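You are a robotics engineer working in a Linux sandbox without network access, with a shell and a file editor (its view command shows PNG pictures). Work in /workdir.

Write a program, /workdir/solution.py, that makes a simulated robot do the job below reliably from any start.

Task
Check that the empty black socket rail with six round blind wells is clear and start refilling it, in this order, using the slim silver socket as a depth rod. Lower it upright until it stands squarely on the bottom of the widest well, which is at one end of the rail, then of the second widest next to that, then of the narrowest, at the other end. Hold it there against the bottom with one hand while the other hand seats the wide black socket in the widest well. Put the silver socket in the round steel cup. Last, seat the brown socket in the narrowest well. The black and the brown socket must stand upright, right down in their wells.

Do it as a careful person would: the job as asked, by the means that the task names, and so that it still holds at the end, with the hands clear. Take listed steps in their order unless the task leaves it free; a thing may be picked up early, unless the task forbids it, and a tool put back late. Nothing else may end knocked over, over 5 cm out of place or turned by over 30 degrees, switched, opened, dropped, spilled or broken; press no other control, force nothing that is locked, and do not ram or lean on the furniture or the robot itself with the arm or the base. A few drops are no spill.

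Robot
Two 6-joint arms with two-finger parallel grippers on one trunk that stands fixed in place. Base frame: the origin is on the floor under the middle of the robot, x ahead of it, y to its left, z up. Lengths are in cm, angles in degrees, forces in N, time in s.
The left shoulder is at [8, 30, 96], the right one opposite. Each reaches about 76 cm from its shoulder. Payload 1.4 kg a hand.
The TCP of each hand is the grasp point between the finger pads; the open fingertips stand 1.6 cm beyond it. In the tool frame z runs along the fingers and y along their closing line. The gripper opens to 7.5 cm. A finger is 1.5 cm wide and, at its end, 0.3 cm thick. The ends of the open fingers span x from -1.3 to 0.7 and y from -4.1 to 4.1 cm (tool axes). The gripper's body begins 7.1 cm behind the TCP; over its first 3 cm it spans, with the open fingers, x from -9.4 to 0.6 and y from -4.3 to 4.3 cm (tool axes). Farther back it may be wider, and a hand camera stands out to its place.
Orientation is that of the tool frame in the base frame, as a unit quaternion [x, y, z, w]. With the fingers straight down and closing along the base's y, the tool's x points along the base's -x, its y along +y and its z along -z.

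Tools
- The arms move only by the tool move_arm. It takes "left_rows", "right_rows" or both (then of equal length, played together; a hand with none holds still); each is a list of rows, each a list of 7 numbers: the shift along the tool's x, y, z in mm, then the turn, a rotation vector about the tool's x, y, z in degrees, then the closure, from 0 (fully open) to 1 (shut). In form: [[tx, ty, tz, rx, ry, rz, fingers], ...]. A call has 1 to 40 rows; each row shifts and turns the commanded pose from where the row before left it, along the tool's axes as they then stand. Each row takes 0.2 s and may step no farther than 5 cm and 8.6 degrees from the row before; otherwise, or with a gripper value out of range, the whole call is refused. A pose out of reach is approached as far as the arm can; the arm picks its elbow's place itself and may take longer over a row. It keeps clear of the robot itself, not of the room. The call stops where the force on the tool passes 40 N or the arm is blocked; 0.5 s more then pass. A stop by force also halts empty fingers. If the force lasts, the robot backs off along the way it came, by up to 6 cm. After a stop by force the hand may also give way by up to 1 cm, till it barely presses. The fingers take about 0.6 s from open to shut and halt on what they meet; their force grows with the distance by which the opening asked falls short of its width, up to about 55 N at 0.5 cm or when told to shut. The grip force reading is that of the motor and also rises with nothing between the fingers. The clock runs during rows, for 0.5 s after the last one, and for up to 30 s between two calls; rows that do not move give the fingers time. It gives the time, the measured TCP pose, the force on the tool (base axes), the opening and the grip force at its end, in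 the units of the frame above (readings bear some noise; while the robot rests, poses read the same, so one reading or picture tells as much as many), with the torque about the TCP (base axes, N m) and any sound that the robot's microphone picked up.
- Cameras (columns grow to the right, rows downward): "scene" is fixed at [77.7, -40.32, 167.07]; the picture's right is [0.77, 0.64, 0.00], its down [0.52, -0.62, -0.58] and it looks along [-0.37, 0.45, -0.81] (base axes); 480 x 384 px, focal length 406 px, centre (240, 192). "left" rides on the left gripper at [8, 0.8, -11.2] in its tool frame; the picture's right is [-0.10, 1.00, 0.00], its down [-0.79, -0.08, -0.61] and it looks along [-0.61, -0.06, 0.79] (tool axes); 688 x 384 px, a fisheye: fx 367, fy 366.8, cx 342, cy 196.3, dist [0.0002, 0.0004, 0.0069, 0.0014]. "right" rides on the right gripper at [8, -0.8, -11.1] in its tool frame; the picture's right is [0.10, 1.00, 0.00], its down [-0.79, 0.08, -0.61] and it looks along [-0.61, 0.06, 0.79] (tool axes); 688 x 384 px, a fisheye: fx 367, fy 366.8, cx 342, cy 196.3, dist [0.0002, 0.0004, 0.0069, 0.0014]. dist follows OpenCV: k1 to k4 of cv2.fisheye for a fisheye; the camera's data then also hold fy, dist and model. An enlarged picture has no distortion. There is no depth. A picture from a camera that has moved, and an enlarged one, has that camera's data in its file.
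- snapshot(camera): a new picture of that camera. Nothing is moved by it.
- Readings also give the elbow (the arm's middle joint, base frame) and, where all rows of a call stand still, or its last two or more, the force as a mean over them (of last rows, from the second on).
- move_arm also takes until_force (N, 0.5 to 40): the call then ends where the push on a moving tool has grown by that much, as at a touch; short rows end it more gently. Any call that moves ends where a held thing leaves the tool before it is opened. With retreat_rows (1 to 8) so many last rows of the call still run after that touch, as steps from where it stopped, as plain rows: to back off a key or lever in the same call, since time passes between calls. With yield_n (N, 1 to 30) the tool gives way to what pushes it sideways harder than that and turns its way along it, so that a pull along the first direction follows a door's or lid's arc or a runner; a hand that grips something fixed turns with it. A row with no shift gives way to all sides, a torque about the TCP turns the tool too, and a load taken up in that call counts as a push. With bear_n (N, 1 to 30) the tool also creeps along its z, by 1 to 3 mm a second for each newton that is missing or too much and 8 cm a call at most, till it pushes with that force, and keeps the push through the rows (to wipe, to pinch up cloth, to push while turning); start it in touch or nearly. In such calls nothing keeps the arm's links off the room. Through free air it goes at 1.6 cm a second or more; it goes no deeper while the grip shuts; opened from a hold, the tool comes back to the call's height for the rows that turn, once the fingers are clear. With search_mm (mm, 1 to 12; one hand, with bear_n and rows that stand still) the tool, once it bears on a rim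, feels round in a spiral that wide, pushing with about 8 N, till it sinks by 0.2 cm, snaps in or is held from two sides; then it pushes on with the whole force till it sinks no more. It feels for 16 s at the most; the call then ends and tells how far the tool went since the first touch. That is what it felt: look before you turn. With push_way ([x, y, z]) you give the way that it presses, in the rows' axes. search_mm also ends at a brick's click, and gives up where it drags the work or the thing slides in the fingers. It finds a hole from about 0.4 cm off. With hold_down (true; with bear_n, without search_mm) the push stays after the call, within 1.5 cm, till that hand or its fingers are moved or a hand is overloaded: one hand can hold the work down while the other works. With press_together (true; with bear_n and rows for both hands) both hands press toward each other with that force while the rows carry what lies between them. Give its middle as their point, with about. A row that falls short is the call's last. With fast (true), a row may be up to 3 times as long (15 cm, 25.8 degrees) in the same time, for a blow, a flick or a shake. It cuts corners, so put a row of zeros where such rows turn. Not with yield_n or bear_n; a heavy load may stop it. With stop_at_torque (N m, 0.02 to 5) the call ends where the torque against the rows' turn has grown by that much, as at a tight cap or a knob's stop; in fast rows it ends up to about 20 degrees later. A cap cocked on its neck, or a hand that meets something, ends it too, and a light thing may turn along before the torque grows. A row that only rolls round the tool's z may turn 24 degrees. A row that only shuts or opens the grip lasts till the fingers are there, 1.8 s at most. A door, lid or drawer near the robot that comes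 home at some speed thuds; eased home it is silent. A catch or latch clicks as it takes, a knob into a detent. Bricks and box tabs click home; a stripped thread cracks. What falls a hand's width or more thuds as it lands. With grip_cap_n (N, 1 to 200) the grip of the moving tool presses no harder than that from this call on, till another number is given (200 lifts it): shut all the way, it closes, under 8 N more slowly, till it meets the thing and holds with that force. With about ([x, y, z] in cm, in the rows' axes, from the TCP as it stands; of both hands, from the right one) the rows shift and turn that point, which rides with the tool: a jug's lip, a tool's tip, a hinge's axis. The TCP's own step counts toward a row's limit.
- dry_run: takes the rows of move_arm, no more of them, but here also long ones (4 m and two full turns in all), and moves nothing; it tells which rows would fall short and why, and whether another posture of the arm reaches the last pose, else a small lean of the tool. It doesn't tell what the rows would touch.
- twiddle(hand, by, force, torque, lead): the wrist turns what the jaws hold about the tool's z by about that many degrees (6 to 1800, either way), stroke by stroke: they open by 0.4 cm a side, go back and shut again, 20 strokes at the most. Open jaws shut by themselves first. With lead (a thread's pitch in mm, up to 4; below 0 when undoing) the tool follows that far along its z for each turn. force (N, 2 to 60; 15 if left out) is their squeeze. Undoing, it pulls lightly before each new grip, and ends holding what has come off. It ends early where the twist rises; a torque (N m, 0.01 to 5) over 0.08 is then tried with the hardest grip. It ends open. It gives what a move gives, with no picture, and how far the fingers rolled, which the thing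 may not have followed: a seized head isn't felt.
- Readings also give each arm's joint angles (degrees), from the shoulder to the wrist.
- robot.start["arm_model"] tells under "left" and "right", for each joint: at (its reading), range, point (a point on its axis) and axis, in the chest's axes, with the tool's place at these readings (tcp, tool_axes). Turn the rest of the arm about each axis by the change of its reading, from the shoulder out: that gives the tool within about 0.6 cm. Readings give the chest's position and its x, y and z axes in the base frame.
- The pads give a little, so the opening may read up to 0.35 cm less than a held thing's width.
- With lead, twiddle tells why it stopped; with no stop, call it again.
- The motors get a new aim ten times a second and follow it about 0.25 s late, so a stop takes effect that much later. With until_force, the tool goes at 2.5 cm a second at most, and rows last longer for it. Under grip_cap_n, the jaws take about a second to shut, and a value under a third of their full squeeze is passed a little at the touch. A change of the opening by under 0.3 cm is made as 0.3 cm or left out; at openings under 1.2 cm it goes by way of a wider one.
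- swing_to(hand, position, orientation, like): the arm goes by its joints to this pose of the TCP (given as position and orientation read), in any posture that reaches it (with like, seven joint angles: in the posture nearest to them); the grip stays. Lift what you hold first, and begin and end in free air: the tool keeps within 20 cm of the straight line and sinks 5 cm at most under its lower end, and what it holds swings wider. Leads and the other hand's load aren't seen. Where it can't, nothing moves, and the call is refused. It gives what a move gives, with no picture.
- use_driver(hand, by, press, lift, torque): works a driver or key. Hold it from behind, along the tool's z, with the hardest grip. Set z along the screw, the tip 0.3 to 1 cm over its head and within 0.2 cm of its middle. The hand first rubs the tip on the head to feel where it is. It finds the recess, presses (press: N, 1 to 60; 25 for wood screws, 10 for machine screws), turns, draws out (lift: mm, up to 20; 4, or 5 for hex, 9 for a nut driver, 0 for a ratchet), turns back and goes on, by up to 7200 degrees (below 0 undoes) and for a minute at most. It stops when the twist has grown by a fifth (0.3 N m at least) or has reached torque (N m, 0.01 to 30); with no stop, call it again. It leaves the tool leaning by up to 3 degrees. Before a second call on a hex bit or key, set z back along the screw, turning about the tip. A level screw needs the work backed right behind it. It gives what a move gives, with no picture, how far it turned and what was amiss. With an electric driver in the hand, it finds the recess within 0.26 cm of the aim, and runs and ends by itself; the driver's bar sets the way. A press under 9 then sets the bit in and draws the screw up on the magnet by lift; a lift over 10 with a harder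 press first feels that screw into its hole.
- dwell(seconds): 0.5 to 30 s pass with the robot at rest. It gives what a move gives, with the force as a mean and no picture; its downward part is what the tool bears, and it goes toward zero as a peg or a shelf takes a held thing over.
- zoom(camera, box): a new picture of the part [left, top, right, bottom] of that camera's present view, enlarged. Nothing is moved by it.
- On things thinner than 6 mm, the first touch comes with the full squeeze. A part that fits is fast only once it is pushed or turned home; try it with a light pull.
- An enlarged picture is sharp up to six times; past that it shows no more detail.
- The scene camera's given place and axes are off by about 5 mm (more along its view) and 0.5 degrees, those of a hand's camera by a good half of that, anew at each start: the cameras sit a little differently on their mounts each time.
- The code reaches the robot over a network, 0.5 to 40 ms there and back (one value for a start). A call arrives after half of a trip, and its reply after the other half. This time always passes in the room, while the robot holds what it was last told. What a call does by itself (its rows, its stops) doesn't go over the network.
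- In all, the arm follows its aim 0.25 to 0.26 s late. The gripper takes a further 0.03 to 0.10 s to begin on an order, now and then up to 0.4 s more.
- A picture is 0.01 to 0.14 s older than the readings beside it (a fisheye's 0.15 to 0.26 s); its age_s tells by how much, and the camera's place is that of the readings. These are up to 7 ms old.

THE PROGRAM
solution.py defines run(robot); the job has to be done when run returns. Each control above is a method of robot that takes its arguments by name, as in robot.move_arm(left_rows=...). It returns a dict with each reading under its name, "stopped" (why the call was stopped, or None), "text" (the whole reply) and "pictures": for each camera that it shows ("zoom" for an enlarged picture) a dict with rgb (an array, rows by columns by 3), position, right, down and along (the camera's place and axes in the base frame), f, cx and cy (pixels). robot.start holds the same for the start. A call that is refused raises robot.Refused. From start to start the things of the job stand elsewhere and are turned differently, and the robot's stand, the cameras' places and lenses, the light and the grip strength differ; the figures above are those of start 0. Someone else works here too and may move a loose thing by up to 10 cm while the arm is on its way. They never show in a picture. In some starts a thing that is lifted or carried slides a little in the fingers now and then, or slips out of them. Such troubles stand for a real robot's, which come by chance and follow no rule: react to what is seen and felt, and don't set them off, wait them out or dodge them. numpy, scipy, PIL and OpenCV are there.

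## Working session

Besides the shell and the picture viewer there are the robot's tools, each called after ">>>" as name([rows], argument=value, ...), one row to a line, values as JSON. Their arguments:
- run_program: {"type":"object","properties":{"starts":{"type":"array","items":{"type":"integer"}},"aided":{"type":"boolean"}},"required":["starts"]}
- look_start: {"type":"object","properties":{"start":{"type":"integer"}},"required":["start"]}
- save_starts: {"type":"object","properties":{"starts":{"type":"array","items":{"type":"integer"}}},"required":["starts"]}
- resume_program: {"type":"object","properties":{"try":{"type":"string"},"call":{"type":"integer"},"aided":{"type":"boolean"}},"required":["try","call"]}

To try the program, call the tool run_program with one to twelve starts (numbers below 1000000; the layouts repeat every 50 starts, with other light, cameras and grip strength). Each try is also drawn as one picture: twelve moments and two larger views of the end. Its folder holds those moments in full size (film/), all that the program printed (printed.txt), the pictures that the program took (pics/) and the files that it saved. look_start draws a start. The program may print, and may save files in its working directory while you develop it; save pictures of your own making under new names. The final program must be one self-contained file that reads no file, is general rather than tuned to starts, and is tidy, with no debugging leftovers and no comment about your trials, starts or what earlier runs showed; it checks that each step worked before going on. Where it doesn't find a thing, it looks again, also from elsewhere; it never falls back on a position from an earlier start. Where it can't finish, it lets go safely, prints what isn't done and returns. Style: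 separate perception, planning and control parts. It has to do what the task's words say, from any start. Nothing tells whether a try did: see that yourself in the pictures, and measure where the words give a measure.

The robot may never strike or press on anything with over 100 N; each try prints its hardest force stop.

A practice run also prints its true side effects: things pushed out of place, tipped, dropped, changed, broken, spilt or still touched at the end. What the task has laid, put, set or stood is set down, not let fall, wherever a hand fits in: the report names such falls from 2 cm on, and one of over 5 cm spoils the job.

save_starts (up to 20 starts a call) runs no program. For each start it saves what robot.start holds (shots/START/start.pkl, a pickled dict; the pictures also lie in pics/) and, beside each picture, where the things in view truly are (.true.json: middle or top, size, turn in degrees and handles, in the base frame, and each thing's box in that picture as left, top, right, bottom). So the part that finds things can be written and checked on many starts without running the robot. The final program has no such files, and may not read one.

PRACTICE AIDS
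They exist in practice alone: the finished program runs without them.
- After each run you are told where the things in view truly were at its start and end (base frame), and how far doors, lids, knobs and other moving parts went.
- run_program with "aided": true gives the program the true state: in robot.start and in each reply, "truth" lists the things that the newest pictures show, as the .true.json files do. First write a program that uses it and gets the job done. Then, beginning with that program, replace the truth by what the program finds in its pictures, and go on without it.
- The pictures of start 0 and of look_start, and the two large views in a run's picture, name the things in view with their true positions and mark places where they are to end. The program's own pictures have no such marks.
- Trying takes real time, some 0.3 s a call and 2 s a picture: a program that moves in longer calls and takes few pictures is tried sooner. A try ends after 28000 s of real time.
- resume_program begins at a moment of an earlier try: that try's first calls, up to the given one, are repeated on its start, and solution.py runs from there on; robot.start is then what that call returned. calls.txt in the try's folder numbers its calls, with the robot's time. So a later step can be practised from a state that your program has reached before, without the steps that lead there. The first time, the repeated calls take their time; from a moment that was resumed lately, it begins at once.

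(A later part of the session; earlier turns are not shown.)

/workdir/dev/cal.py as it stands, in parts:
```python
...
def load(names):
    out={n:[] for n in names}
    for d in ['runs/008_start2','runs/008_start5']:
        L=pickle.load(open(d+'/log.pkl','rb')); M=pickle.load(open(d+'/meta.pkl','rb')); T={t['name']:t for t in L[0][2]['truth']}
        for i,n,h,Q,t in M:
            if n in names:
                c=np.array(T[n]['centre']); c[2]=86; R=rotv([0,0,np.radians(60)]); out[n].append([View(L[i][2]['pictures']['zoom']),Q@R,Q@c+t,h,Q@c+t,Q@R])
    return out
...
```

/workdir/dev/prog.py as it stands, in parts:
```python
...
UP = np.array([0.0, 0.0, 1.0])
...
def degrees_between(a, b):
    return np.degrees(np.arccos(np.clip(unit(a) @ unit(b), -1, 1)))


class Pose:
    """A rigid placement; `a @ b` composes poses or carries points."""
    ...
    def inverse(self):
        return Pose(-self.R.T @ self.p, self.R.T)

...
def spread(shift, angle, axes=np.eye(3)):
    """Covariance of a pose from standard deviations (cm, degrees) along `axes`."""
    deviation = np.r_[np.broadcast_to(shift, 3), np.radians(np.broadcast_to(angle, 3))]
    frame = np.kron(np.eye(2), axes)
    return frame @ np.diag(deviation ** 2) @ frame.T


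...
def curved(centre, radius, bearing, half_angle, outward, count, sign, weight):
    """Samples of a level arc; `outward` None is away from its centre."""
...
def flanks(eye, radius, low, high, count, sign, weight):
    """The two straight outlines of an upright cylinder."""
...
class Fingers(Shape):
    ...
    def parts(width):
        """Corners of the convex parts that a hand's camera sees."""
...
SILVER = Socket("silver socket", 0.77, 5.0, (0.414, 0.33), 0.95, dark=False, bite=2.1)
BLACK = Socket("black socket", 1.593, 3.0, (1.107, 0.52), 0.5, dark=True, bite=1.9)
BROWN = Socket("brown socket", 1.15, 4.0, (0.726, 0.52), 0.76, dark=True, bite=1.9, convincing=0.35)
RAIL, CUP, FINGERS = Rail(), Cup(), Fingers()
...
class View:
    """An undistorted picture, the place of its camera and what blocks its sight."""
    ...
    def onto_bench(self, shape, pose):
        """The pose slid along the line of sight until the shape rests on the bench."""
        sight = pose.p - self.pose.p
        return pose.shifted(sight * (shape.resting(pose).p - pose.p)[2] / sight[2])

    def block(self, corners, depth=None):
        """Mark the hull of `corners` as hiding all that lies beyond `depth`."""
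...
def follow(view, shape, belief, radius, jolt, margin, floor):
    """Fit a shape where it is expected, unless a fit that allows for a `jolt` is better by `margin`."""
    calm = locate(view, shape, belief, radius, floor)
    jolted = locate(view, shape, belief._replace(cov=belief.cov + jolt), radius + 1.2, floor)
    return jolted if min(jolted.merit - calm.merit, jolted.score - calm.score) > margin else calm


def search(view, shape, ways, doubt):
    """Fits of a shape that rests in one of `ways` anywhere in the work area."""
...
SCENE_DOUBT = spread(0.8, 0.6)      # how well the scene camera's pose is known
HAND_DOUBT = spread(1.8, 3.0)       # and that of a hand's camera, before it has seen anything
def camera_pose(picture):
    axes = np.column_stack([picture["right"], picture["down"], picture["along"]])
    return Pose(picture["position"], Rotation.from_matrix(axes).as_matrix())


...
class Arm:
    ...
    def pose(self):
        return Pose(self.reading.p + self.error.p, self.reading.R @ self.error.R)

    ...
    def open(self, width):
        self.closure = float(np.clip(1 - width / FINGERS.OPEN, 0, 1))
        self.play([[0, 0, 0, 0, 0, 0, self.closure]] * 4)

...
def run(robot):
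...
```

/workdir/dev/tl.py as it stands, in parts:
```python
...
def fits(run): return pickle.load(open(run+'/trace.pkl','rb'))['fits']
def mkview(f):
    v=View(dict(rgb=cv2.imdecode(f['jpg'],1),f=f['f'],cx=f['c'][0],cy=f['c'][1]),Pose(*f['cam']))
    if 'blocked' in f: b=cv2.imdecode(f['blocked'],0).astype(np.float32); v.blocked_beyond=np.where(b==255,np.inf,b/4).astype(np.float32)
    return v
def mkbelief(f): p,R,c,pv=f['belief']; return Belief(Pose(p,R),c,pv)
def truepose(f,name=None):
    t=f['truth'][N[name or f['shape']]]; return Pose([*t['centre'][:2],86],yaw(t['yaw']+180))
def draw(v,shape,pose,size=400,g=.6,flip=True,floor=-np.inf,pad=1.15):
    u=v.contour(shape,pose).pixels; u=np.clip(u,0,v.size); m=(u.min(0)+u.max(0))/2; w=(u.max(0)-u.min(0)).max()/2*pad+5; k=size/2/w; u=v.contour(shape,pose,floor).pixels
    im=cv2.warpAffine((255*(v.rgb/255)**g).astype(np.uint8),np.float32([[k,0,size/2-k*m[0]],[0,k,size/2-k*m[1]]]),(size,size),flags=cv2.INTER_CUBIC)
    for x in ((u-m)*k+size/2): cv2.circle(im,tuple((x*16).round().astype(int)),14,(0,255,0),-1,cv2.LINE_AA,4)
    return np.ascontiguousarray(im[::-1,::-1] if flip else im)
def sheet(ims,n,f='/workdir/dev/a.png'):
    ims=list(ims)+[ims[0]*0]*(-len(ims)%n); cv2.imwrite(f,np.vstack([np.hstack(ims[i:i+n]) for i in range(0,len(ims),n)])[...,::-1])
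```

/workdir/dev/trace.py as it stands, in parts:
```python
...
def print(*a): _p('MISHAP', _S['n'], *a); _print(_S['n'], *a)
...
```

```bash
cd /workdir; ls runs/040_start47/pics | head -80; cat dev/tl.py; cat dev/trace.py | head -120; cat dev/lay.py
```

```text
000_left.json
000_left.png
000_right.json
000_right.png
000_scene.json
000_scene.png
003_zoom.json
003_zoom.png
007_zoom.json
007_zoom.png
008_zoom.json
008_zoom.png
009_zoom.json
009_zoom.png
010_zoom.json
010_zoom.png
011_zoom.json
011_zoom.png
012_zoom.json
012_zoom.png
013_zoom.json
013_zoom.png
014_zoom.json
014_zoom.png
015_zoom.json
015_zoom.png
016_zoom.json
016_zoom.png
017_zoom.json
017_zoom.png
018_zoom.json
018_zoom.png
019_zoom.json
019_zoom.png
020_zoom.json
020_zoom.png
024_zoom.json
024_zoom.png
025_zoom.json
025_zoom.png
030_zoom.json
030_zoom.png
031_zoom.json
031_zoom.png
035_zoom.json
035_zoom.png
036_zoom.json
036_zoom.png
040_zoom.json
040_zoom.png
041_zoom.json
041_zoom.png
045_zoom.json
045_zoom.png
046_zoom.json
046_zoom.png
050_zoom.json
050_zoom.png
055_zoom.json
055_zoom.png
060_zoom.json
060_zoom.png
062_zoom.json
062_zoom.png
064_zoom.json
064_zoom.png
065_zoom.json
065_zoom.png
070_zoom.json
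070_zoom.png
076_zoom.json
076_zoom.png
077_zoom.json
077_zoom.png
084_zoom.json
084_zoom.png
085_zoom.json
085_zoom.png
087_zoom.json
087_zoom.png
import sys,pickle,time,glob; sys.path.insert(0,'/workdir/dev'); from prog import *
np.set_printoptions(suppress=True,precision=3,linewidth=200)
N={'silver socket':'deep socket','black socket':'impact socket','brown socket':'wrench socket','socket rail':'socket rail','steel cup':'steel parts cup'}
SH={s.name:s for s in (SILVER,BLACK,BROWN,RAIL,CUP)}
def fits(run): return pickle.load(open(run+'/trace.pkl','rb'))['fits']
def mkview(f):
    v=View(dict(rgb=cv2.imdecode(f['jpg'],1),f=f['f'],cx=f['c'][0],cy=f['c'][1]),Pose(*f['cam']))
    if 'blocked' in f: b=cv2.imdecode(f['blocked'],0).astype(np.float32); v.blocked_beyond=np.where(b==255,np.inf,b/4).astype(np.float32)
    return v
def mkbelief(f): p,R,c,pv=f['belief']; return Belief(Pose(p,R),c,pv)
def truepose(f,name=None):
    t=f['truth'][N[name or f['shape']]]; return Pose([*t['centre'][:2],86],yaw(t['yaw']+180))
def draw(v,shape,pose,size=400,g=.6,flip=True,floor=-np.inf,pad=1.15):
    u=v.contour(shape,pose).pixels; u=np.clip(u,0,v.size); m=(u.min(0)+u.max(0))/2; w=(u.max(0)-u.min(0)).max()/2*pad+5; k=size/2/w; u=v.contour(shape,pose,floor).pixels
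    im=cv2.warpAffine((255*(v.rgb/255)**g).astype(np.uint8),np.float32([[k,0,size/2-k*m[0]],[0,k,size/2-k*m[1]]]),(size,size),flags=cv2.INTER_CUBIC)
    for x in ((u-m)*k+size/2): cv2.circle(im,tuple((x*16).round().astype(int)),14,(0,255,0),-1,cv2.LINE_AA,4)
    return np.ascontiguousarray(im[::-1,::-1] if flip else im)
def sheet(ims,n,f='/workdir/dev/a.png'):
    ims=list(ims)+[ims[0]*0]*(-len(ims)%n); cv2.imwrite(f,np.vstack([np.hstack(ims[i:i+n]) for i in range(0,len(ims),n)])[...,::-1])


# ---------------- development tracing (not part of the final program) ----------------
import pickle as _pk, traceback as _tb
np.set_printoptions(suppress=True, precision=2, linewidth=200)
_N = {'silver socket': 'deep socket', 'black socket': 'impact socket', 'brown socket': 'wrench socket', 'socket rail': 'socket rail', 'steel cup': 'steel parts cup'}
_S = dict(n=0, truth={}, fits=[], moves=[], out=[], t=0)
def _p(*a): _S['out'].append(' '.join(str(x) for x in a))
class _Rob:
    def __init__(s, r): s._r = r; s.start = r.start; s.Refused = r.Refused; s._t(r.start)
    def _t(s, o):
        for t in o.get('truth') or []: _S['truth'][t['name']] = t
    def __getattr__(s, name):
        def f(**kw):
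            o = getattr(s._r, name)(**kw); _S['n'] += 1; s._t(o); _S['t'] = o.get('time', _S['t'])
            if name != 'zoom': _S['moves'].append((_S['n'], name, kw, {k: v for k, v in o.items() if k not in ('pictures', 'text', 'truth')}))
            if o.get('stopped') or 'thud' in o.get('text', ''): _p('  !!', _S['n'], o.get('stopped'), o['text'][-200:] if 'thud' in o['text'] else '')
            return o
        return f
def _true(shape):
    t = _S['truth'].get(_N[shape.name])
    return (np.array(t['centre']), t['tilt']) if t else (np.full(3, np.nan), -1)
def _rel(s):
    tr = _S['truth'].get('socket rail')
    if not tr: return None
    return Pose(np.array(tr['centre']) - 1.1 * UP, yaw(tr['yaw'] + 180)).inverse() @ _true(s)[0] - s.height / 2 * UP
_loc = locate
def locate(view, shape, belief, radius, floor=-np.inf):
    m = _loc(view, shape, belief, radius, floor); _S['m'] = m; _S.setdefault('ms', []).append(m); _S['v'] = view; _S['b'] = (belief, radius, floor); return m
def _keep(kind, hand, shape, pose):
    v = _S['v']; b, r, fl = _S['b']
    _S['fits'].append(dict(n=_S['n'], kind=kind, side=hand.side, shape=getattr(shape, 'name', 'fingers'), cam=(v.pose.p, v.pose.R), f=v.f, c=v.centre + .5, jpg=cv2.imencode('.png', v.rgb)[1],
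        blocked=cv2.imencode('.png', np.clip(v.blocked_beyond * 4, 0, 255).astype(np.uint8))[1], belief=(b.pose.p, b.pose.R, b.cov, b.pivot), radius=r, floor=fl, pose=(pose.p, pose.R), truth=dict(_S['truth'])))
def _wrap(cls, name, after=None, before=None):
    g = getattr(cls, name)
    def f(self, *a, **k):
        pre = before(self, *a, **k) if before else None
        r = 'EXC'
        try: r = g(self, *a, **k); return r
        finally:
            if after: after(self, pre, r, *a, **k)
    setattr(cls, name, f)
def _sight(h, pre, r, shape, *a, **k):
    m = _S['m']; _keep('sight', h, shape, m.pose); d = h.arm.pose
    _p(f'  {_S["n"]:3d} sight {h.side[0]} {shape.name[:6]} sc {m.score:.2f} sh {m.share:.2f} ppc {_S["v"].pixels_per_cm(m.pose.p):3.0f} tipz {(d @ h.arm.tip)[2]:.2f} d', d.p - pre.p, np.degrees(turn_vector(d.R @ pre.R.T)).round(1), 'err', d.p - h.arm.reading.p, np.degrees(turn_vector(h.arm.error.R)).round(1), 'FAIL' if r == 'EXC' else '')
_wrap(Hand, 'sight', _sight, lambda h, *a, **k: h.arm.pose)
def _grip(h, pre, r, *a, **k):
    if r == 'EXC': return
    a_, b_ = _S['ms'][-2:]; g = h.grip.pose; s = h.arm.pose @ g; _keep('grip', h, h.held, s); c, t = _true(h.held); e = s @ (h.held.height / 2 * UP) - c
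    if RAIL in h.world.places:
        rel = h.world.places[RAIL]; tr = _S['truth']['socket rail']; Tr = Pose(np.array(tr['centre']) - 1.1 * UP, yaw(tr['yaw'] + 180)); e = Tr @ rel.inverse() @ s @ (h.held.height / 2 * UP) - c
    o = h.arm.reach.outward(s.p); e = np.array([e @ o, e @ np.cross(UP, o), e[2]])
    _p(f'  {_S["n"]:3d} grip  {h.side[0]} {h.held.name[:6]} sc {a_.score:.2f}/{b_.score:.2f} mer {a_.merit:.2f}/{b_.merit:.2f} sh {a_.share:.2f} w {h.arm.width} foot', g.p, 'd', g.p - pre.p, f'{degrees_between(g.axis, pre.axis):.1f} lean {s.lean:.1f} true {t} est-true', e)
_wrap(Hand, 'check_grip', _grip, lambda h, *a, **k: h.grip.pose)
_wrap(HandCamera, 'check_mount', lambda c, pre, r: (_keep('mount', c, FINGERS, _S['m'].pose), _p('  mount', c.side, f'{_S["m"].score:.2f}', _S['m'].pose.p)))
_wrap(Arm, 'settle', lambda a, pre, r, goal, *x, **k: _p(f'  {_S["n"]:3d} settle {a.side[0]} {_S["n"] - pre} calls {r}', a.miss(goal)[0], f'{np.degrees(np.linalg.norm(a.miss(goal)[1])):.1f}') if r is not True or _S['n'] - pre > 3 else 0, lambda *a, **k: _S['n'])
_wrap(Arm, 'sink', lambda a, pre, r, goal, *x: _p(f'  {_S["n"]:3d} sink {a.side[0]} {_S["n"] - pre} calls load',a.load[:3],'miss', a.miss(goal)[0], f'{np.degrees(np.linalg.norm(a.miss(goal)[1])):.1f}'), lambda *a, **k: _S['n'])
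_wrap(Planner, 'shunt', lambda p, pre, r, *a: (_S.update(quiet=0), _p('  shunt', None if r is None or r == 'EXC' else (r[0].p, r[1].p, f'turn {r[0].gap(r[1])[1]:.0f} tilt {degrees_between(r[0].axis, -UP):.0f}'))), lambda *a: _S.update(quiet=1))
_wrap(Planner, 'grasp', lambda p, pre, r, s, *a: _S.get('quiet') or _p('  plan', s.name, a[0].p, r if r == 'EXC' or r[1] is None else f'cost {r[0]:.2f} tilt {degrees_between(r[1].axis, -UP):.0f} slant {np.degrees(np.arctan2(*r[1].axis[1::-1])) - p.reach.bearing(r[1].p):.0f} bite {86 + s.height - (r[1] @ FINGERTIP)[2]:.1f}'))
for _m in ('pick', 'sound', 'seat', 'stand', 'put_in_cup', 'let_down'):
    def _end(h, pre, r, *a, _m=_m, **k):
        s = h.held or pre or SILVER
        if _S['truth'] and r != 'EXC': h.arm.robot.zoom(camera='scene', box=[0, 0, 480, 384])
        _p(f'{_S["n"]:3d} END {_m} {h.side} t={_S["t"]}', s.name, *_true(s), 'rel', _rel(s), 'silver', _rel(SILVER), _true(SILVER)[1], 'EXC' if r == 'EXC' else '')
    _wrap(Hand, _m, _end, lambda h, *a, **k: h.held)
def _seat(h, pre, r, well, s):
    if r == 'EXC': return
    m, k = _S['ms'][-2:]; _keep('seat', h, s, m.pose); _p(f'  {_S["n"]:3d} seat? {s.name} sc {m.score:.2f}/{k.score:.2f} sh {m.share:.2f} lean {m.pose.lean:.1f}', m.pose.p - h.world.bottom(well), [bool(x) for x in r])
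_wrap(Hand, 'look_into', _seat)
_wrap(Planner, 'ramp', lambda h, pre, r, *g: _p(f'  {_S["n"]:3d} ramp', np.array(r)))
_print = print
def print(*a): _p('MISHAP', _S['n'], *a); _print(_S['n'], *a)
_fnd = find
def find(view, shape, *a, **k):
    _S['ms'] = []; r = _fnd(view, shape, *a, **k); ms = sorted(_S['ms'], key=lambda m: -m.merit)
    other = [m for m in ms if np.linalg.norm(m.pose.p - ms[0].pose.p) > 2.5 or (shape is RAIL and m.pose.gap(ms[0].pose)[1] > 30)]
    _p(f'  {_S["n"]:3d} find', shape.name, (r @ (getattr(shape, 'height', 0) / 2 * UP), r.axis) if r else None, 'true', *_true(shape), _S['truth'].get(_N[shape.name], {}).get('yaw'), f'sc {ms[0].score:.2f} sh {ms[0].share:.2f}' if ms else '', f'next {other[0].score:.2f}' if other else '')
    if _S.get('lastv') is not view: _S['lastv'] = view; _S['fits'].append(dict(n=_S['n'], kind='survey', cam=(view.pose.p, view.pose.R), f=view.f, c=view.centre + .5, jpg=cv2.imencode('.png', view.rgb)[1], truth=dict(_S['truth'])))
    return r
_run = run
def run(robot):
    try: _run(_Rob(robot))
    except Exception: _p(_tb.format_exc()); print(_tb.format_exc()[-300:])
    open('trace.txt', 'w').write('\n'.join(_S['out']) + '\n'); _pk.dump(dict(fits=_S['fits'], moves=_S['moves']), open('trace.pkl', 'wb'))
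import json,glob,numpy as np
def layout(s):
    T={}
    for c in ('left','right','scene'):
        d=json.load(open(f'/workdir/shots/{s}/pics/000_{c}.true.json'))
        d=d if isinstance(d,list) else d.get('things',d)
        for t in d: T[t['name']]=t
    return T
if __name__=='__main__':
    print(json.dumps(layout(0))[:2500])
    need=lambda r:np.interp(r+1,[45,52,59,63.5,65.5,67.5,69.5,71,74],[0,15,30,40,45,50,55,60,70])
    for s in range(40):
        T=layout(s); g=lambda n:np.array(T[n]['centre'][:2]) if n in T else np.full(2,np.nan)
        c=g('socket rail'); u=np.array([.5,.866]); L=lambda p:need(np.linalg.norm(p-[6,30])); R=lambda p:need(np.linalg.norm(p-[6,-30]))
        print(s,c,'L0 %2.0f L1 %2.0f Lsil %2.0f Lblk %2.0f| R0 %2.0f R1 %2.0f R5 %2.0f Rsil %2.0f Rbr %2.0f Rcup %2.0f| L5 %2.0f Lbr %2.0f'%(L(c+8*u),L(c+4.3*u),L(g('deep socket')),L(g('impact socket')),R(c+8*u),R(c+4.3*u),R(c-8.5*u),R(g('deep socket')),R(g('wrench socket')),need(np.linalg.norm(g('steel parts cup')-[6,-30])-3),L(c-8.5*u),L(g('wrench socket'))),*[(g(n)-c).round().astype(int) for n in ('deep socket','impact socket','wrench socket')])
```

View /workdir/dev/a.png

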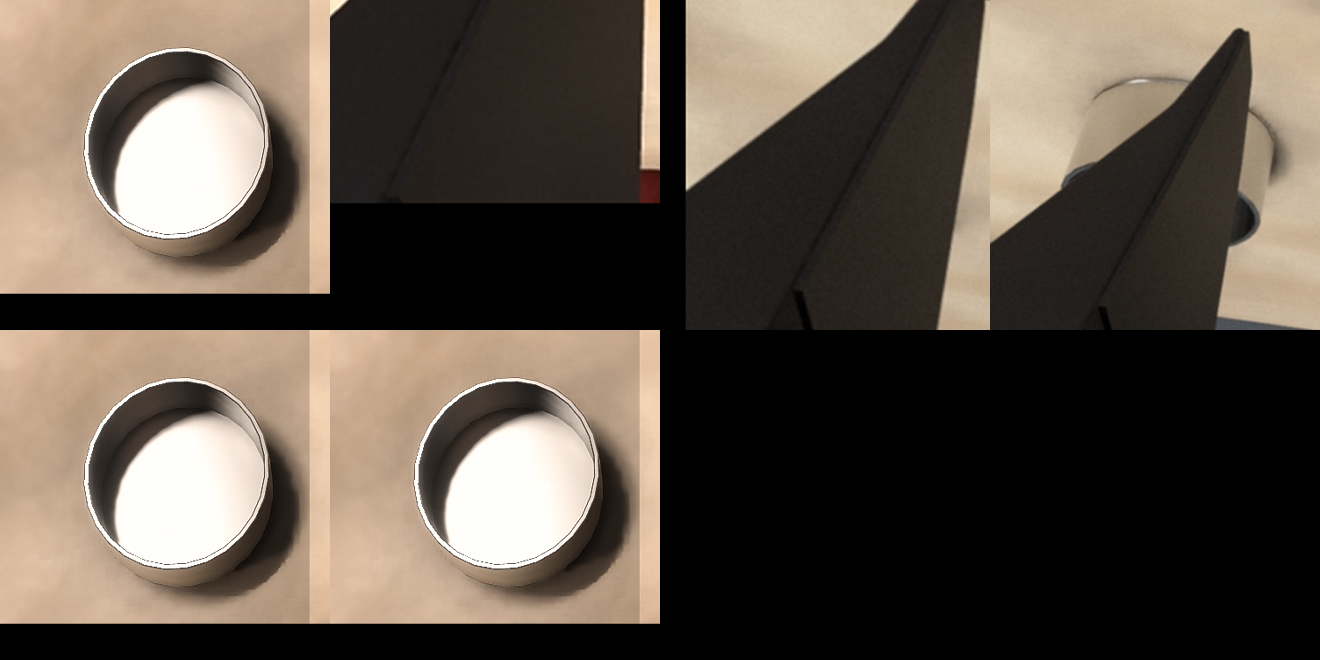

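```bash
cd /workdir; grep -h "find steel cup" runs/0[2-4]*/trace.txt | grep -o "sc [0-9.]* sh [0-9.]*" | awk '{print $2}' | sort -n | awk '{a[NR]=$1} END{print NR; for(i=1;i<=40;i++) printf "%s ", a[i]; print ""; print a[int(NR/2)]}'; echo; for r in runs/0[2-4]*/trace.txt; do grep -m1 "find steel cup" $r | grep -o "sc [0-9.]* sh [0-9.]*.*" | awk -v r=$r '$2<0.58{print r, $0}'; done; echo; grep -H "sight . steel" runs/0[3-4]*/trace.txt | awk '{print $7, $1, $2}' | sort -n | head -20; ls runs/*/trace.pkl | wc -l; df -h /workdir | tail -1
```

```text
535
0.20 0.22 0.23 0.23 0.24 0.27 0.28 0.29 0.29 0.30 0.30 0.37 0.41 0.51 0.51 0.56 0.61 0.61 0.61 0.61 0.61 0.61 0.61 0.62 0.62 0.62 0.62 0.62 0.62 0.62 0.62 0.62 0.62 0.62 0.63 0.63 0.63 0.63 0.63 0.63 
0.71

runs/042_start47/trace.txt sc 0.24 sh 1.00 next 0.14

0.47 runs/035_start206/trace.txt: 232
0.48 runs/035_start209/trace.txt: 244
0.49 runs/035_start209/trace.txt: 242
0.50 runs/035_start203/trace.txt: 305
0.50 runs/035_start206/trace.txt: 228
0.51 runs/035_start203/trace.txt: 308
0.52 runs/039_start287/trace.txt: 253
0.53 runs/030_start184/trace.txt: 261
0.53 runs/030_start184/trace.txt: 265
0.53 runs/031_start178/trace.txt: 291
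0.53 runs/031_start187/trace.txt: 251
0.53 runs/039_start278/trace.txt: 307
0.54 runs/031_start178/trace.txt: 294
0.54 runs/031_start187/trace.txt: 249
0.54 runs/036_start271/trace.txt: 260
0.54 runs/039_start284/trace.txt: 250
0.54 runs/039_start284/trace.txt: 253
0.55 runs/035_start203/trace.txt: 301
0.55 runs/035_start209/trace.txt: 238
0.55 runs/035_start212/trace.txt: 247
226
/dev/vda        252G   28G   54G  35% /
```

```bash
cd /workdir; grep -n "find\|MISHAP\|sight" runs/042_start47/trace.txt | cut -c1-220 | head -50; cat runs/040_start47/pics/045_zoom.json; echo; cat runs/040_start47/pics/046_zoom.json
```

```text
3:   19 find socket rail (array([67.85, 11.26, 86.  ]), array([ 0., -0.,  1.])) true [68.  10.  87.1] 0 -120.0 sc 0.79 sh 1.00 next 0.54
4:   19 find steel cup None true [ 75.6 -24.3  88.5] 0 18.0 sc 0.24 sh 1.00 next 0.14
5:   19 find black socket (array([62.16, 24.76, 87.5 ]), array([-0., -0.,  1.])) true [62.4 23.3 87.5] 0 94.0 sc 0.71 sh 1.00 next 0.40
6:   19 find brown socket (array([56.84, -3.44, 88.  ]), array([-0., -0.,  1.])) true [56.9 -4.6 88. ] 0 -94.0 sc 0.73 sh 1.00 next 0.37
7:   19 find silver socket (array([52.89, 14.38, 88.5 ]), array([-0., -0.,  1.])) true [53.1 13.1 88.5] 0 122.0 sc 0.71 sh 1.00 next 0.40
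8:   22 sight l socket sc 0.86 sh 0.88 ppc  19 tipz 100.14 d [-0.35  1.79  0.39] [-0.4 -0.4 -0.6] err [-0.35  1.79  0.39] [ 0.4 -0.5  0.5] 
9:   23 find steel cup None true [ 75.6 -24.3  88.5] 0 18.0 sc 0.28 sh 0.97 next 0.26
10:   27 sight r socket sc 0.22 sh 0.97 ppc  15 tipz 99.79 d [0. 0. 0.] [0. 0. 0.] err [0. 0. 0.] [0. 0. 0.] 
11:   28 find steel cup None true [ 75.6 -24.3  88.5] 0 18.0 sc 0.20 sh 1.00 next 0.22
12:   31 sight r socket sc 0.93 sh 0.53 ppc  26 tipz 99.78 d [-0.71  0.93 -0.29] [-0.9  4.1 -1.2] err [-0.71  0.93 -0.29] [0.2 4.2 1.2] 
13:   32 find steel cup None true [ 75.6 -24.3  88.5] 0 18.0 sc 0.30 sh 0.68 next 0.13
14:   35 sight r socket sc 0.92 sh 1.00 ppc  26 tipz 98.43 d [-0.23  0.4  -0.85] [-2.4  3.4 -1.4] err [-0.23  0.4  -0.85] [0.6 4.2 1.2] 
15:   36 find steel cup None true [ 75.6 -24.3  88.5] 0 18.0 sc 0.22 sh 1.00 next 0.34
16:   39 sight r socket sc 0.94 sh 1.00 ppc  28 tipz 99.51 d [-0.37  0.64 -0.95] [-2.1  3.4 -1. ] err [-0.37  0.64 -0.95] [0.4 4.  0.9] 
17:   40 find steel cup None true [ 75.6 -24.3  88.5] 0 18.0 sc 0.27 sh 1.00 next 0.24
18:   54 find socket rail (array([67.87, 11.25, 86.  ]), array([ 0., -0.,  1.])) true [68.  10.  87.1] 0 -120.0 sc 0.79 sh 1.00 next 0.55
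19:   54 find steel cup None true [ 75.6 -24.3  88.5] 0 18.0 sc 0.23 sh 1.00 next 0.17
20:   54 find black socket (array([62.16, 24.76, 87.5 ]), array([-0., -0.,  1.])) true [62.4 23.3 87.5] 0 94.0 sc 0.71 sh 1.00 next 0.41
21:   54 find brown socket (array([56.84, -3.44, 88.  ]), array([-0., -0.,  1.])) true [56.9 -4.6 88. ] 0 -94.0 sc 0.72 sh 1.00 next 0.37
22:   54 find silver socket (array([52.89, 14.39, 88.5 ]), array([-0., -0.,  1.])) true [53.1 13.1 88.5] 0 122.0 sc 0.71 sh 1.00 next 0.37
23:   69 find socket rail (array([67.85, 11.26, 86.  ]), array([ 0., -0.,  1.])) true [68.  10.  87.1] 0 -120.0 sc 0.80 sh 1.00 next 0.55
24:   69 find steel cup None true [ 75.6 -24.3  88.5] 0 18.0 sc 0.23 sh 1.00 next 0.17
25:   69 find black socket (array([62.16, 24.76, 87.5 ]), array([-0., -0.,  1.])) true [62.4 23.3 87.5] 0 94.0 sc 0.71 sh 1.00 next 0.41
26:   69 find brown socket (array([56.84, -3.44, 88.  ]), array([-0., -0.,  1.])) true [56.9 -4.6 88. ] 0 -94.0 sc 0.73 sh 1.00 next 0.37
27:   69 find silver socket (array([52.89, 14.38, 88.5 ]), array([-0., -0.,  1.])) true [53.1 13.1 88.5] 0 122.0 sc 0.72 sh 1.00 next 0.37
28:MISHAP 73 Gave up (not to be seen: steel cup). Not done: find the things; sound the widest well; sound the second widest well; sound the narrowest well; seat the black socket while the silver one is held down; put the
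{"position": [36.71, -12.07, 108.58], "right": [-0.5959, 0.8022, -0.0369], "down": [0.3762, 0.3194, 0.8697], "along": [0.7095, 0.5045, -0.4921], "f": 1240.9, "cx": 345.8, "cy": 363.6, "age_s": 0.174}
{"position": [36.71, -12.07, 108.57], "right": [-0.5957, 0.8024, -0.0369], "down": [0.3763, 0.3193, 0.8697], "along": [0.7096, 0.5043, -0.4921], "f": 862.7, "cx": 409.2, "cy": 360.6, "age_s": 0.18}
```

```bash
cd /workdir; cat > dev/t47.py <<'EOF'
from tl import *
import json
for n in ('031','036','041','046'):
    j=json.load(open(f'/workdir/runs/040_start47/pics/{n}_zoom.json')); rgb=cv2.imread(f'/workdir/runs/040_start47/pics/{n}_zoom.png')[...,::-1].copy()
    v=View(dict(rgb=rgb,**{k:j[k] for k in ('f','cx','cy')}),camera_pose(j))
    ms=sorted(search(v,CUP,CUP.ways,HAND_DOUBT),key=lambda m:-m.merit)
    print(n,v.pose.p,[(round(m.score,2),round(m.share,2),m.pose.p.round(1)) for m in ms[:3]])
im=draw(v,CUP,ms[0].pose,size=600,pad=2.5,flip=False)
sheet([im,cv2.resize(rgb,(600,600))],2)
EOF
cd dev; python3 t47.py
```

```text
031 [ 25.35 -23.26 108.17] [(np.float64(0.2), np.float64(1.0), array([ 49.1, -11.5,  84.4])), (np.float64(0.2), np.float64(1.0), array([ 49.2, -11.4,  84.4])), (np.float64(0.19), np.float64(1.0), array([ 49.1, -11.5,  84.4]))]
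036 [ 38.99 -22.02 108.38] [(np.float64(0.34), np.float64(1.0), array([ 77.2, -23.4,  88.3])), (np.float64(0.35), np.float64(1.0), array([ 77.1, -23.4,  88.3])), (np.float64(0.13), np.float64(1.0), array([ 53.5, -13.9,  86.9]))]
041 [ 34.53 -12.61 108.05] [(np.float64(0.24), np.float64(1.0), array([74.2, 19.1, 85.6])), (np.float64(0.24), np.float64(1.0), array([74.2, 19.1, 85.6])), (np.float64(0.24), np.float64(1.0), array([62.6,  6.8, 85.4]))]
046 [ 36.71 -12.07 108.57] [(np.float64(0.21), np.float64(1.0), array([74.7, 18.2, 85.5])), (np.float64(0.21), np.float64(1.0), array([74.6, 18.2, 85.5])), (np.float64(0.2), np.float64(1.0), array([74.6, 18.2, 85.6]))]
```

View /workdir/dev/a.png

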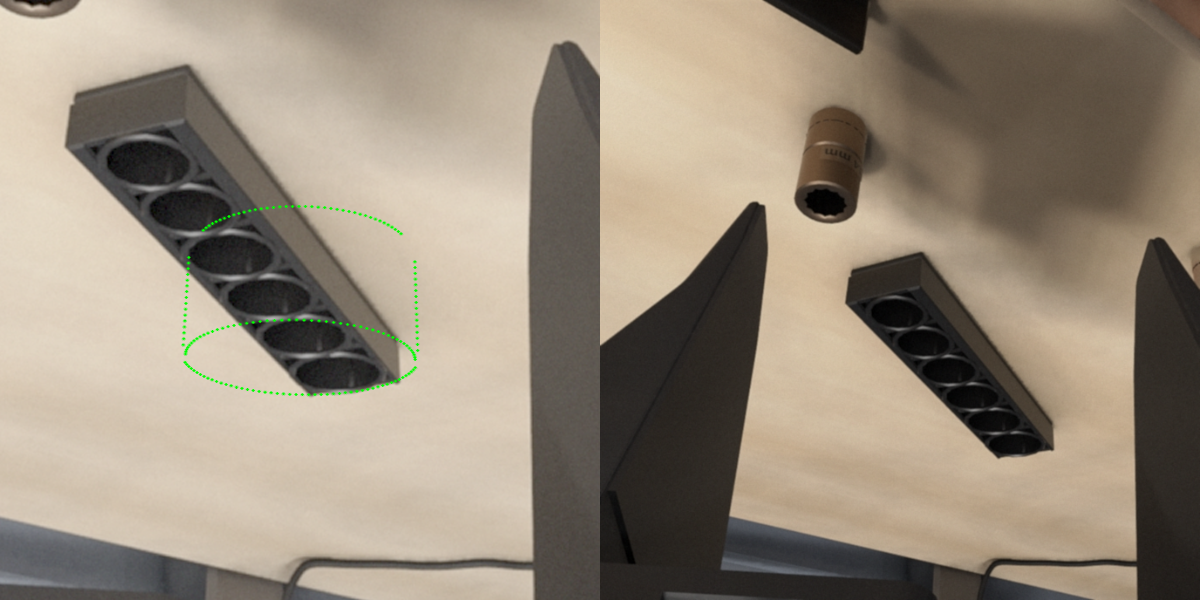

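```bash
cd /workdir; cat > dev/t47.py <<'EOF'
from tl import *
import json
fs=[f for f in fits('/workdir/runs/042_start47') if f['kind']=='survey']
st=pickle.load(open('/workdir/shots/47/start.pkl','rb'))
tool=Pose(st['right_position'],Rotation.from_quat(st['right_orientation']).as_matrix())
mount=tool.inverse()@camera_pose(st['pictures']['right'])
ims=[]
for n,f in zip(('031','036','041','046'),fs[2:6]):
    j=json.load(open(f'/workdir/runs/040_start47/pics/{n}_zoom.json')); rgb=cv2.imread(f'/workdir/runs/040_start47/pics/{n}_zoom.png')[...,::-1].copy()
    v=View(dict(rgb=rgb,**{k:j[k] for k in ('f','cx','cy')}),Pose(*f['cam']))
    t=v.pose@mount.inverse()
    for part in FINGERS.parts(7.5): v.block(t@part,0)
    for s in (SILVER,BLACK,BROWN): v.block(truepose(f,s.name)@s.corners)
    ms=sorted(search(v,CUP,CUP.ways,HAND_DOUBT),key=lambda m:-m.merit)
    print(n,v.pose.p,[(float(round(m.score,2)),float(round(m.share,2)),m.pose.p.round(1)) for m in ms[:4]])
    m=max([m for m in ms if m.share>.5],key=lambda m:m.score)
    ims.append(draw(v,CUP,m.pose,size=450,pad=2,flip=True,floor=0))
sheet(ims,4)
EOF
cd dev; python3 t47.py; sed -n 80,400p ../runs/040_start47/calls.txt | awk '{printf "%s:%s:%s ", $1,$2,substr($4,1,1)}'
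```

```text
031 [ 25.411 -23.357 108.139] [(0.2, 1.0, array([ 49.3, -11.5,  84.4])), (0.19, 1.0, array([ 48.5, -12.1,  85.1])), (0.2, 1.0, array([ 50.4, -10.9,  83.8])), (0.2, 0.9, array([ 37. , -19.9,  83.2]))]
036 [ 38.681 -20.781 108.96 ] [(0.63, 0.39, array([ 75.1, -23.5,  86.1])), (0.2, 0.72, array([ 68.9, -23. ,  85.6])), (0.17, 0.92, array([57.9, -7. , 84.4])), (0.13, 1.0, array([ 52.2, -13.7,  85.8]))]
041 [ 34.545 -11.663 107.896] [(0.21, 1.0, array([67. , 11. , 85.4])), (0.21, 1.0, array([67.1, 11.1, 85.3])), (0.37, 0.92, array([88.1, 17.6, 85.4])), (0.18, 1.0, array([60.7,  9.5, 86.1]))]
046 [ 36.627 -11.108 108.482] [(0.24, 1.0, array([93.2, 17.6, 87. ])), (0.26, 0.89, array([96.3, 14.2, 86.3])), (0.23, 1.0, array([94.8, 15.2, 86.7])), (0.22, 1.0, array([93.7, 14.1, 87.1]))]
80:109.6:m 81:110.7:m 82:111.8:m 83:112.9:m 84:114.1:m 85:115.2:m 86:116.3:m 87:117.5:m 88:118.6:m 89:119.7:m 90:120.8:m 91:122.0:m 92:123.1:m 93:124.2:m 94:125.3:m 95:126.5:m 96:128.5:d 97:128.5:z 98:128.7:z 99:130.9:m 100:132.5:m 101:133.8:m 102:134.9:m 103:136.3:m 104:137.4:m 105:138.9:m 106:138.9:z 107:139.2:z 108:141.9:m 109:141.9:z 110:142.1:z 111:144.4:m 112:145.5:m 113:145.6:z 114:145.8:z 115:147.9:m 116:149.0:m 117:150.2:m 118:151.3:m 119:152.4:m 120:153.6:m 121:154.7:m 122:155.8:m 123:156.9:m 124:158.1:m 125:159.2:m 126:160.3:m 127:161.5:m 128:162.6:m 129:163.7:m 130:164.8:m 131:166.0:m 132:168.0:d 133:168.0:z 134:168.2:z 135:178.5:m 136:180.0:m 137:181.4:m 138:182.5:m 139:183.8:m 140:184.9:m 141:188.5:m 142:188.5:z 143:190.4:m 144:191.7:m 145:192.9:m 146:192.9:z 147:194.2:m 148:195.4:m 149:196.5:m 150:197.6:m 151:198.8:m 152:199.9:m 153:201.0:m 154:202.1:m 155:203.3:m 156:204.4:m 157:205.5:m 158:207.0:m 159:208.4:m 160:209.5:m 161:209.5:z 162:211.7:m 163:216.3:m 164:219.8:d 165:219.9:z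 166:219.9:z 167:219.9:z 168:219.9:z 169:220.0:z 170:220.0:z 171:220.0:z 172:220.1:z 173:220.1:z 174:220.1:z 175:220.1:z 176:220.2:z 177:220.2:z 178:250.8:d 179:250.9:z 180:250.9:z 181:250.9:z 182:250.9:z 183:251.0:z 184:251.0:z 185:251.0:z 186:251.0:z 187:251.1:z 188:251.1:z 189:251.1:z 190:251.1:z 191:251.1:z 192:280.9:d 193:280.9:z 194:280.9:z 195:281.0:z 196:281.0:z 197:281.0:z 198:281.1:z 199:281.1:z 200:281.1:z 201:281.1:z 202:281.1:z 203:281.2:z 204:281.2:z 205:281.2:z 206:310.8:d 207:310.8:z 208:310.8:z 209:310.8:z 210:310.9:z 211:310.9:z 212:310.9:z 213:310.9:z 214:310.9:z 215:311.0:z 216:311.0:z 217:311.0:z 218:311.0:z 219:311.1:z 220:342.5:d 221:342.5:z 222:342.6:z 223:342.6:z 224:342.6:z 225:342.6:z 226:342.7:z 227:342.7:z 228:342.7:z 229:342.7:z 230:342.8:z 231:342.8:z 232:342.8:z 233:342.8:z 234:374.0:d 235:374.0:z 236:374.1:z 237:374.1:z 238:374.1:z 239:374.1:z 240:374.1:z 241:374.2:z 242:374.2:z 243:374.2:z 244:374.2:z 245:374.3:z 246:374.3:z 247:374.3:z 248:404.8:d 249:404.8:z 250:404.9:z 251:404.9:z 252:404.9:z 253:404.9:z 254:404.9:z 255:405.0:z 256:405.0:z 257:405.0:z 258:405.0:z 259:405.1:z 260:405.1:z 261:405.1:z 262:435.6:d 263:436.8:m 264:438.3:d 
```

View /workdir/dev/a.png

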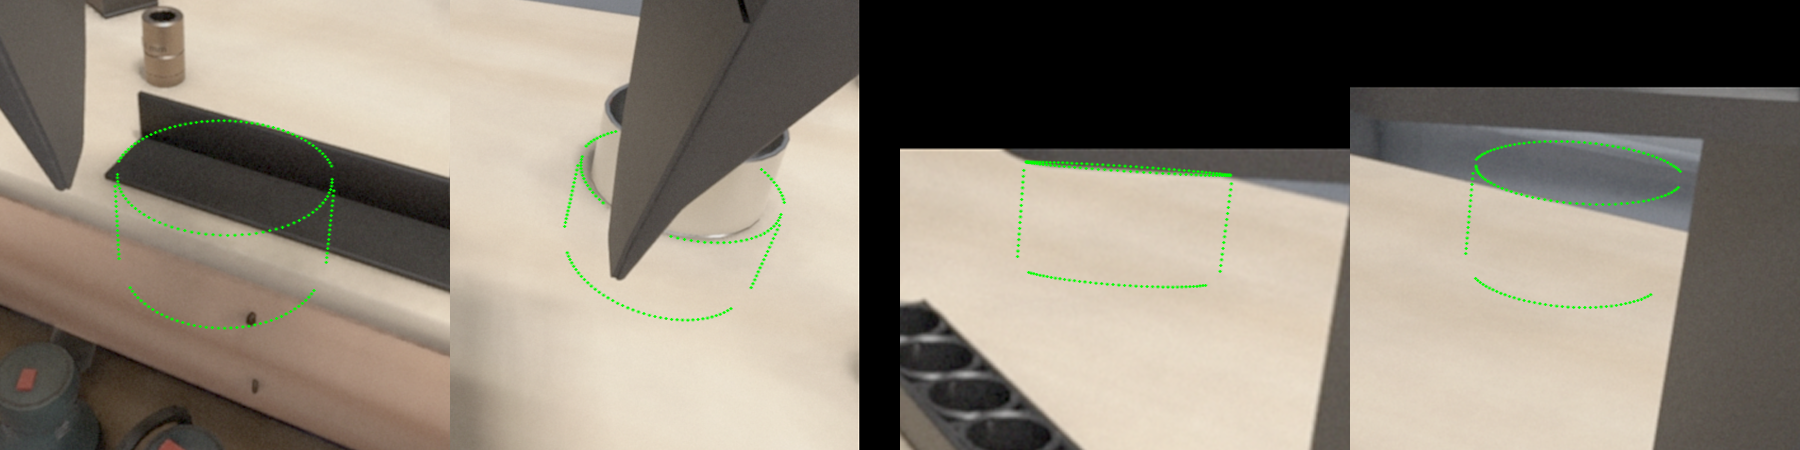

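```bash
cd /workdir; cat > dev/t_cup2.py <<'EOF'
from tl import *
import multiprocessing as mp
cv2.setNumThreads(1)
class Glare(Cup):
    def __init__(s,mode): s.mode=mode
    def edges(self, eye):
        near = np.arctan2(eye[1], eye[0]); far=near+np.pi
        rest=[curved(0.03 * UP, 4.79, near, 1.1, -UP, 40, 0, 0.5), flanks(eye, 4.96, 0.4, 4.7, 16, 0, 0.7)]
        if self.mode==0:
            rim=[curved(4.96*UP,4.8,far,1.45,None,50,0,1),curved(4.96*UP,4.96,near,1.5,None,50,0,1)]
        if self.mode==1:
            rim=[curved(4.96*UP,4.8,far,1.45,None,50,1,1),curved(4.96*UP,-4.96,near,np.pi,None,100,1,1)]
        if self.mode==2:
            rim=[curved(4.96*UP,4.8,far,1.45,None,50,1,1),curved(4.96*UP,4.96,near,np.pi,None,100,0,1)]
        return np.vstack(rim+rest)
def job(run):
    f=[f for f in fits(run) if f['kind']=='survey'][0]
    out=[]
    tp=truepose(f,'steel cup')
    for S in (CUP,Glare(0),Glare(1),Glare(2)):
        v=mkview(f); v.block(truepose(f,'socket rail')@RAIL.corners,0)
        ms=[m for m in search(v,S,S.ways,SCENE_DOUBT) if m.share>.5]
        good=[m for m in ms if np.hypot(*(v.onto_bench(S,m.pose).p-tp.p)[:2])<2.5]
        g=max(good,key=lambda m:m.merit,default=None)
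        v=mkview(f); v.block(truepose(f,'socket rail')@RAIL.corners,0); v.block(tp@(CUP.corners*1.3),0)
        bad=max([m.score for m in search(v,S,S.ways,SCENE_DOUBT) if m.share>.5],default=0)
        out+=[g.score if g else 0,bad]
    return run[-12:],np.array(out)
if __name__=='__main__':
    runs=['/workdir/runs/042_start47']+sorted(glob.glob('/workdir/runs/03[569]_*'))
    with mp.Pool(2) as p:
        R=p.map(job,runs)
    for r,o in R[:1]: print(r,o.round(2))
    A=np.array([o for r,o in R[1:]]); print('min',A.min(0).round(2)); print('med',np.median(A,0).round(2)); print('max',A.max(0).round(2))
EOF
cd dev; time python3 t_cup2.py
```

```text
/042_start47 [0.24 0.17 0.89 0.23 0.88 0.18 0.88 0.24]
min [0.61 0.17 0.34 0.22 0.   0.14 0.59 0.19]
med [0.71 0.24 0.75 0.31 0.49 0.17 0.67 0.25]
max [0.87 0.34 0.88 0.36 0.9  0.22 0.9  0.31]
real	3m5.454s
user	5m35.354s
sys	0m4.237s
```

```bash
cd /workdir; cat > dev/t_cup3.py <<'EOF'
from t_cup2 import *
def job(run):
    out=[]
    for f in fits(run):
        if f['kind']=='sight' and f['shape']=='steel cup':
            v=mkview(f); b=mkbelief(f); b=b._replace(cov=b.cov-spread(.8,1)); r=f['radius']-1.2
            try: np.linalg.cholesky(b.cov)
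            except Exception: continue
            m=[follow(v,S,b,r,spread(.8,1),.1,f['floor']) for S in (CUP,Glare(2))]
            out.append((m[0].score,m[1].score,*(m[1].pose.p-m[0].pose.p),degrees_between(m[0].pose.axis,m[1].pose.axis),m[0].share))
    return out
if __name__=='__main__':
    runs=sorted(glob.glob('/workdir/runs/03[569]_*'))
    with mp.Pool(2) as p: A=np.array(sum(p.map(job,runs),[]))
    print(len(A))
    for q in (0,5,25,50,75,95,100): print(q,np.percentile(A,q,axis=0).round(2))
EOF
cd dev; time python3 t_cup3.py
```

```text
114
0 [ 0.47  0.5  -0.58 -0.23 -0.26  0.02  0.81]
5 [ 0.49  0.54 -0.3  -0.03 -0.09  0.11  0.82]
25 [ 0.56  0.57 -0.01  0.   -0.06  0.28  0.86]
50 [ 0.59  0.61  0.05  0.03 -0.04  0.39  0.91]
75 [ 0.63  0.65  0.13  0.06 -0.01  0.64  0.94]
95 [0.67 0.73 0.24 0.14 0.11 1.05 1.  ]
100 [0.73 0.9  0.39 0.29 2.12 4.65 1.  ]
real	1m11.841s
user	2m9.706s
sys	0m1.124s
```

```bash
cd /workdir; cat > dev/t_cup4.py <<'EOF'
from t_cup2 import *
def job(run):
    out=[]
    for f in fits(run):
        if f['kind']=='sight' and f['shape']=='steel cup':
            v=mkview(f); b=mkbelief(f); b=b._replace(cov=b.cov-spread(.8,1)); r=f['radius']-1.2
            try: np.linalg.cholesky(b.cov)
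            except Exception: continue
            m=[follow(v,S,b,r,spread(.8,1),.1,f['floor']) for S in (CUP,Glare(2))]
            d=m[1].pose.p-m[0].pose.p
            if np.linalg.norm(d)>.5 or m[1].score<.5: out.append((run[-12:],f['n'],round(m[0].score,2),round(m[1].score,2),d.round(2),(m[0].pose.p-b.pose.p).round(2),np.hstack([draw(v,S,k.pose,size=380,g=.8) for S,k in zip((CUP,Glare(2)),m)])))
    return out
if __name__=='__main__':
    runs=sorted(glob.glob('/workdir/runs/03[014569]_*/trace.pkl')); runs=[r[:-10] for r in runs]
    with mp.Pool(2) as p: A=sum(p.map(job,runs),[])
    A.sort(key=lambda a:-np.linalg.norm(a[4]))
    print(len(runs))
    for a in A: print(*a[:-1])
    sheet([a[-1] for a in A[:6]],2)
EOF
cd dev; time python3 t_cup4.py
```

```text
62
035_start208 297 0.67 0.9 [-0.52 -0.16  2.12] [ 0.31  0.25 -0.04]
030_start179 284 0.62 0.88 [-0.56 -0.2   1.84] [0.03 0.16 0.06]
035_start207 281 0.66 0.9 [-0.58 -0.23  1.42] [ 0.08 -0.04  0.01]
030_start179 273 0.59 0.86 [-0.52 -0.19  1.01] [-0.06  0.    0.09]
035_start207 265 0.6 0.89 [-0.07  0.    0.7 ] [-0.01  0.23 -0.02]
030_start181 276 0.63 0.67 [-0.55 -0.04  0.18] [ 0.59  0.23 -0.3 ]
039_start281 473 0.61 0.66 [-0.54  0.01  0.12] [ 0.84 -0.3  -0.17]
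036_start271 254 0.55 0.62 [-0.43 -0.16  0.3 ] [ 0.67 -0.57 -0.12]
036_start271 257 0.5 0.5 [0.11 0.05 0.01] [0.09 0.04 0.07]
real	1m54.163s
user	3m39.944s
sys	0m2.377s
```

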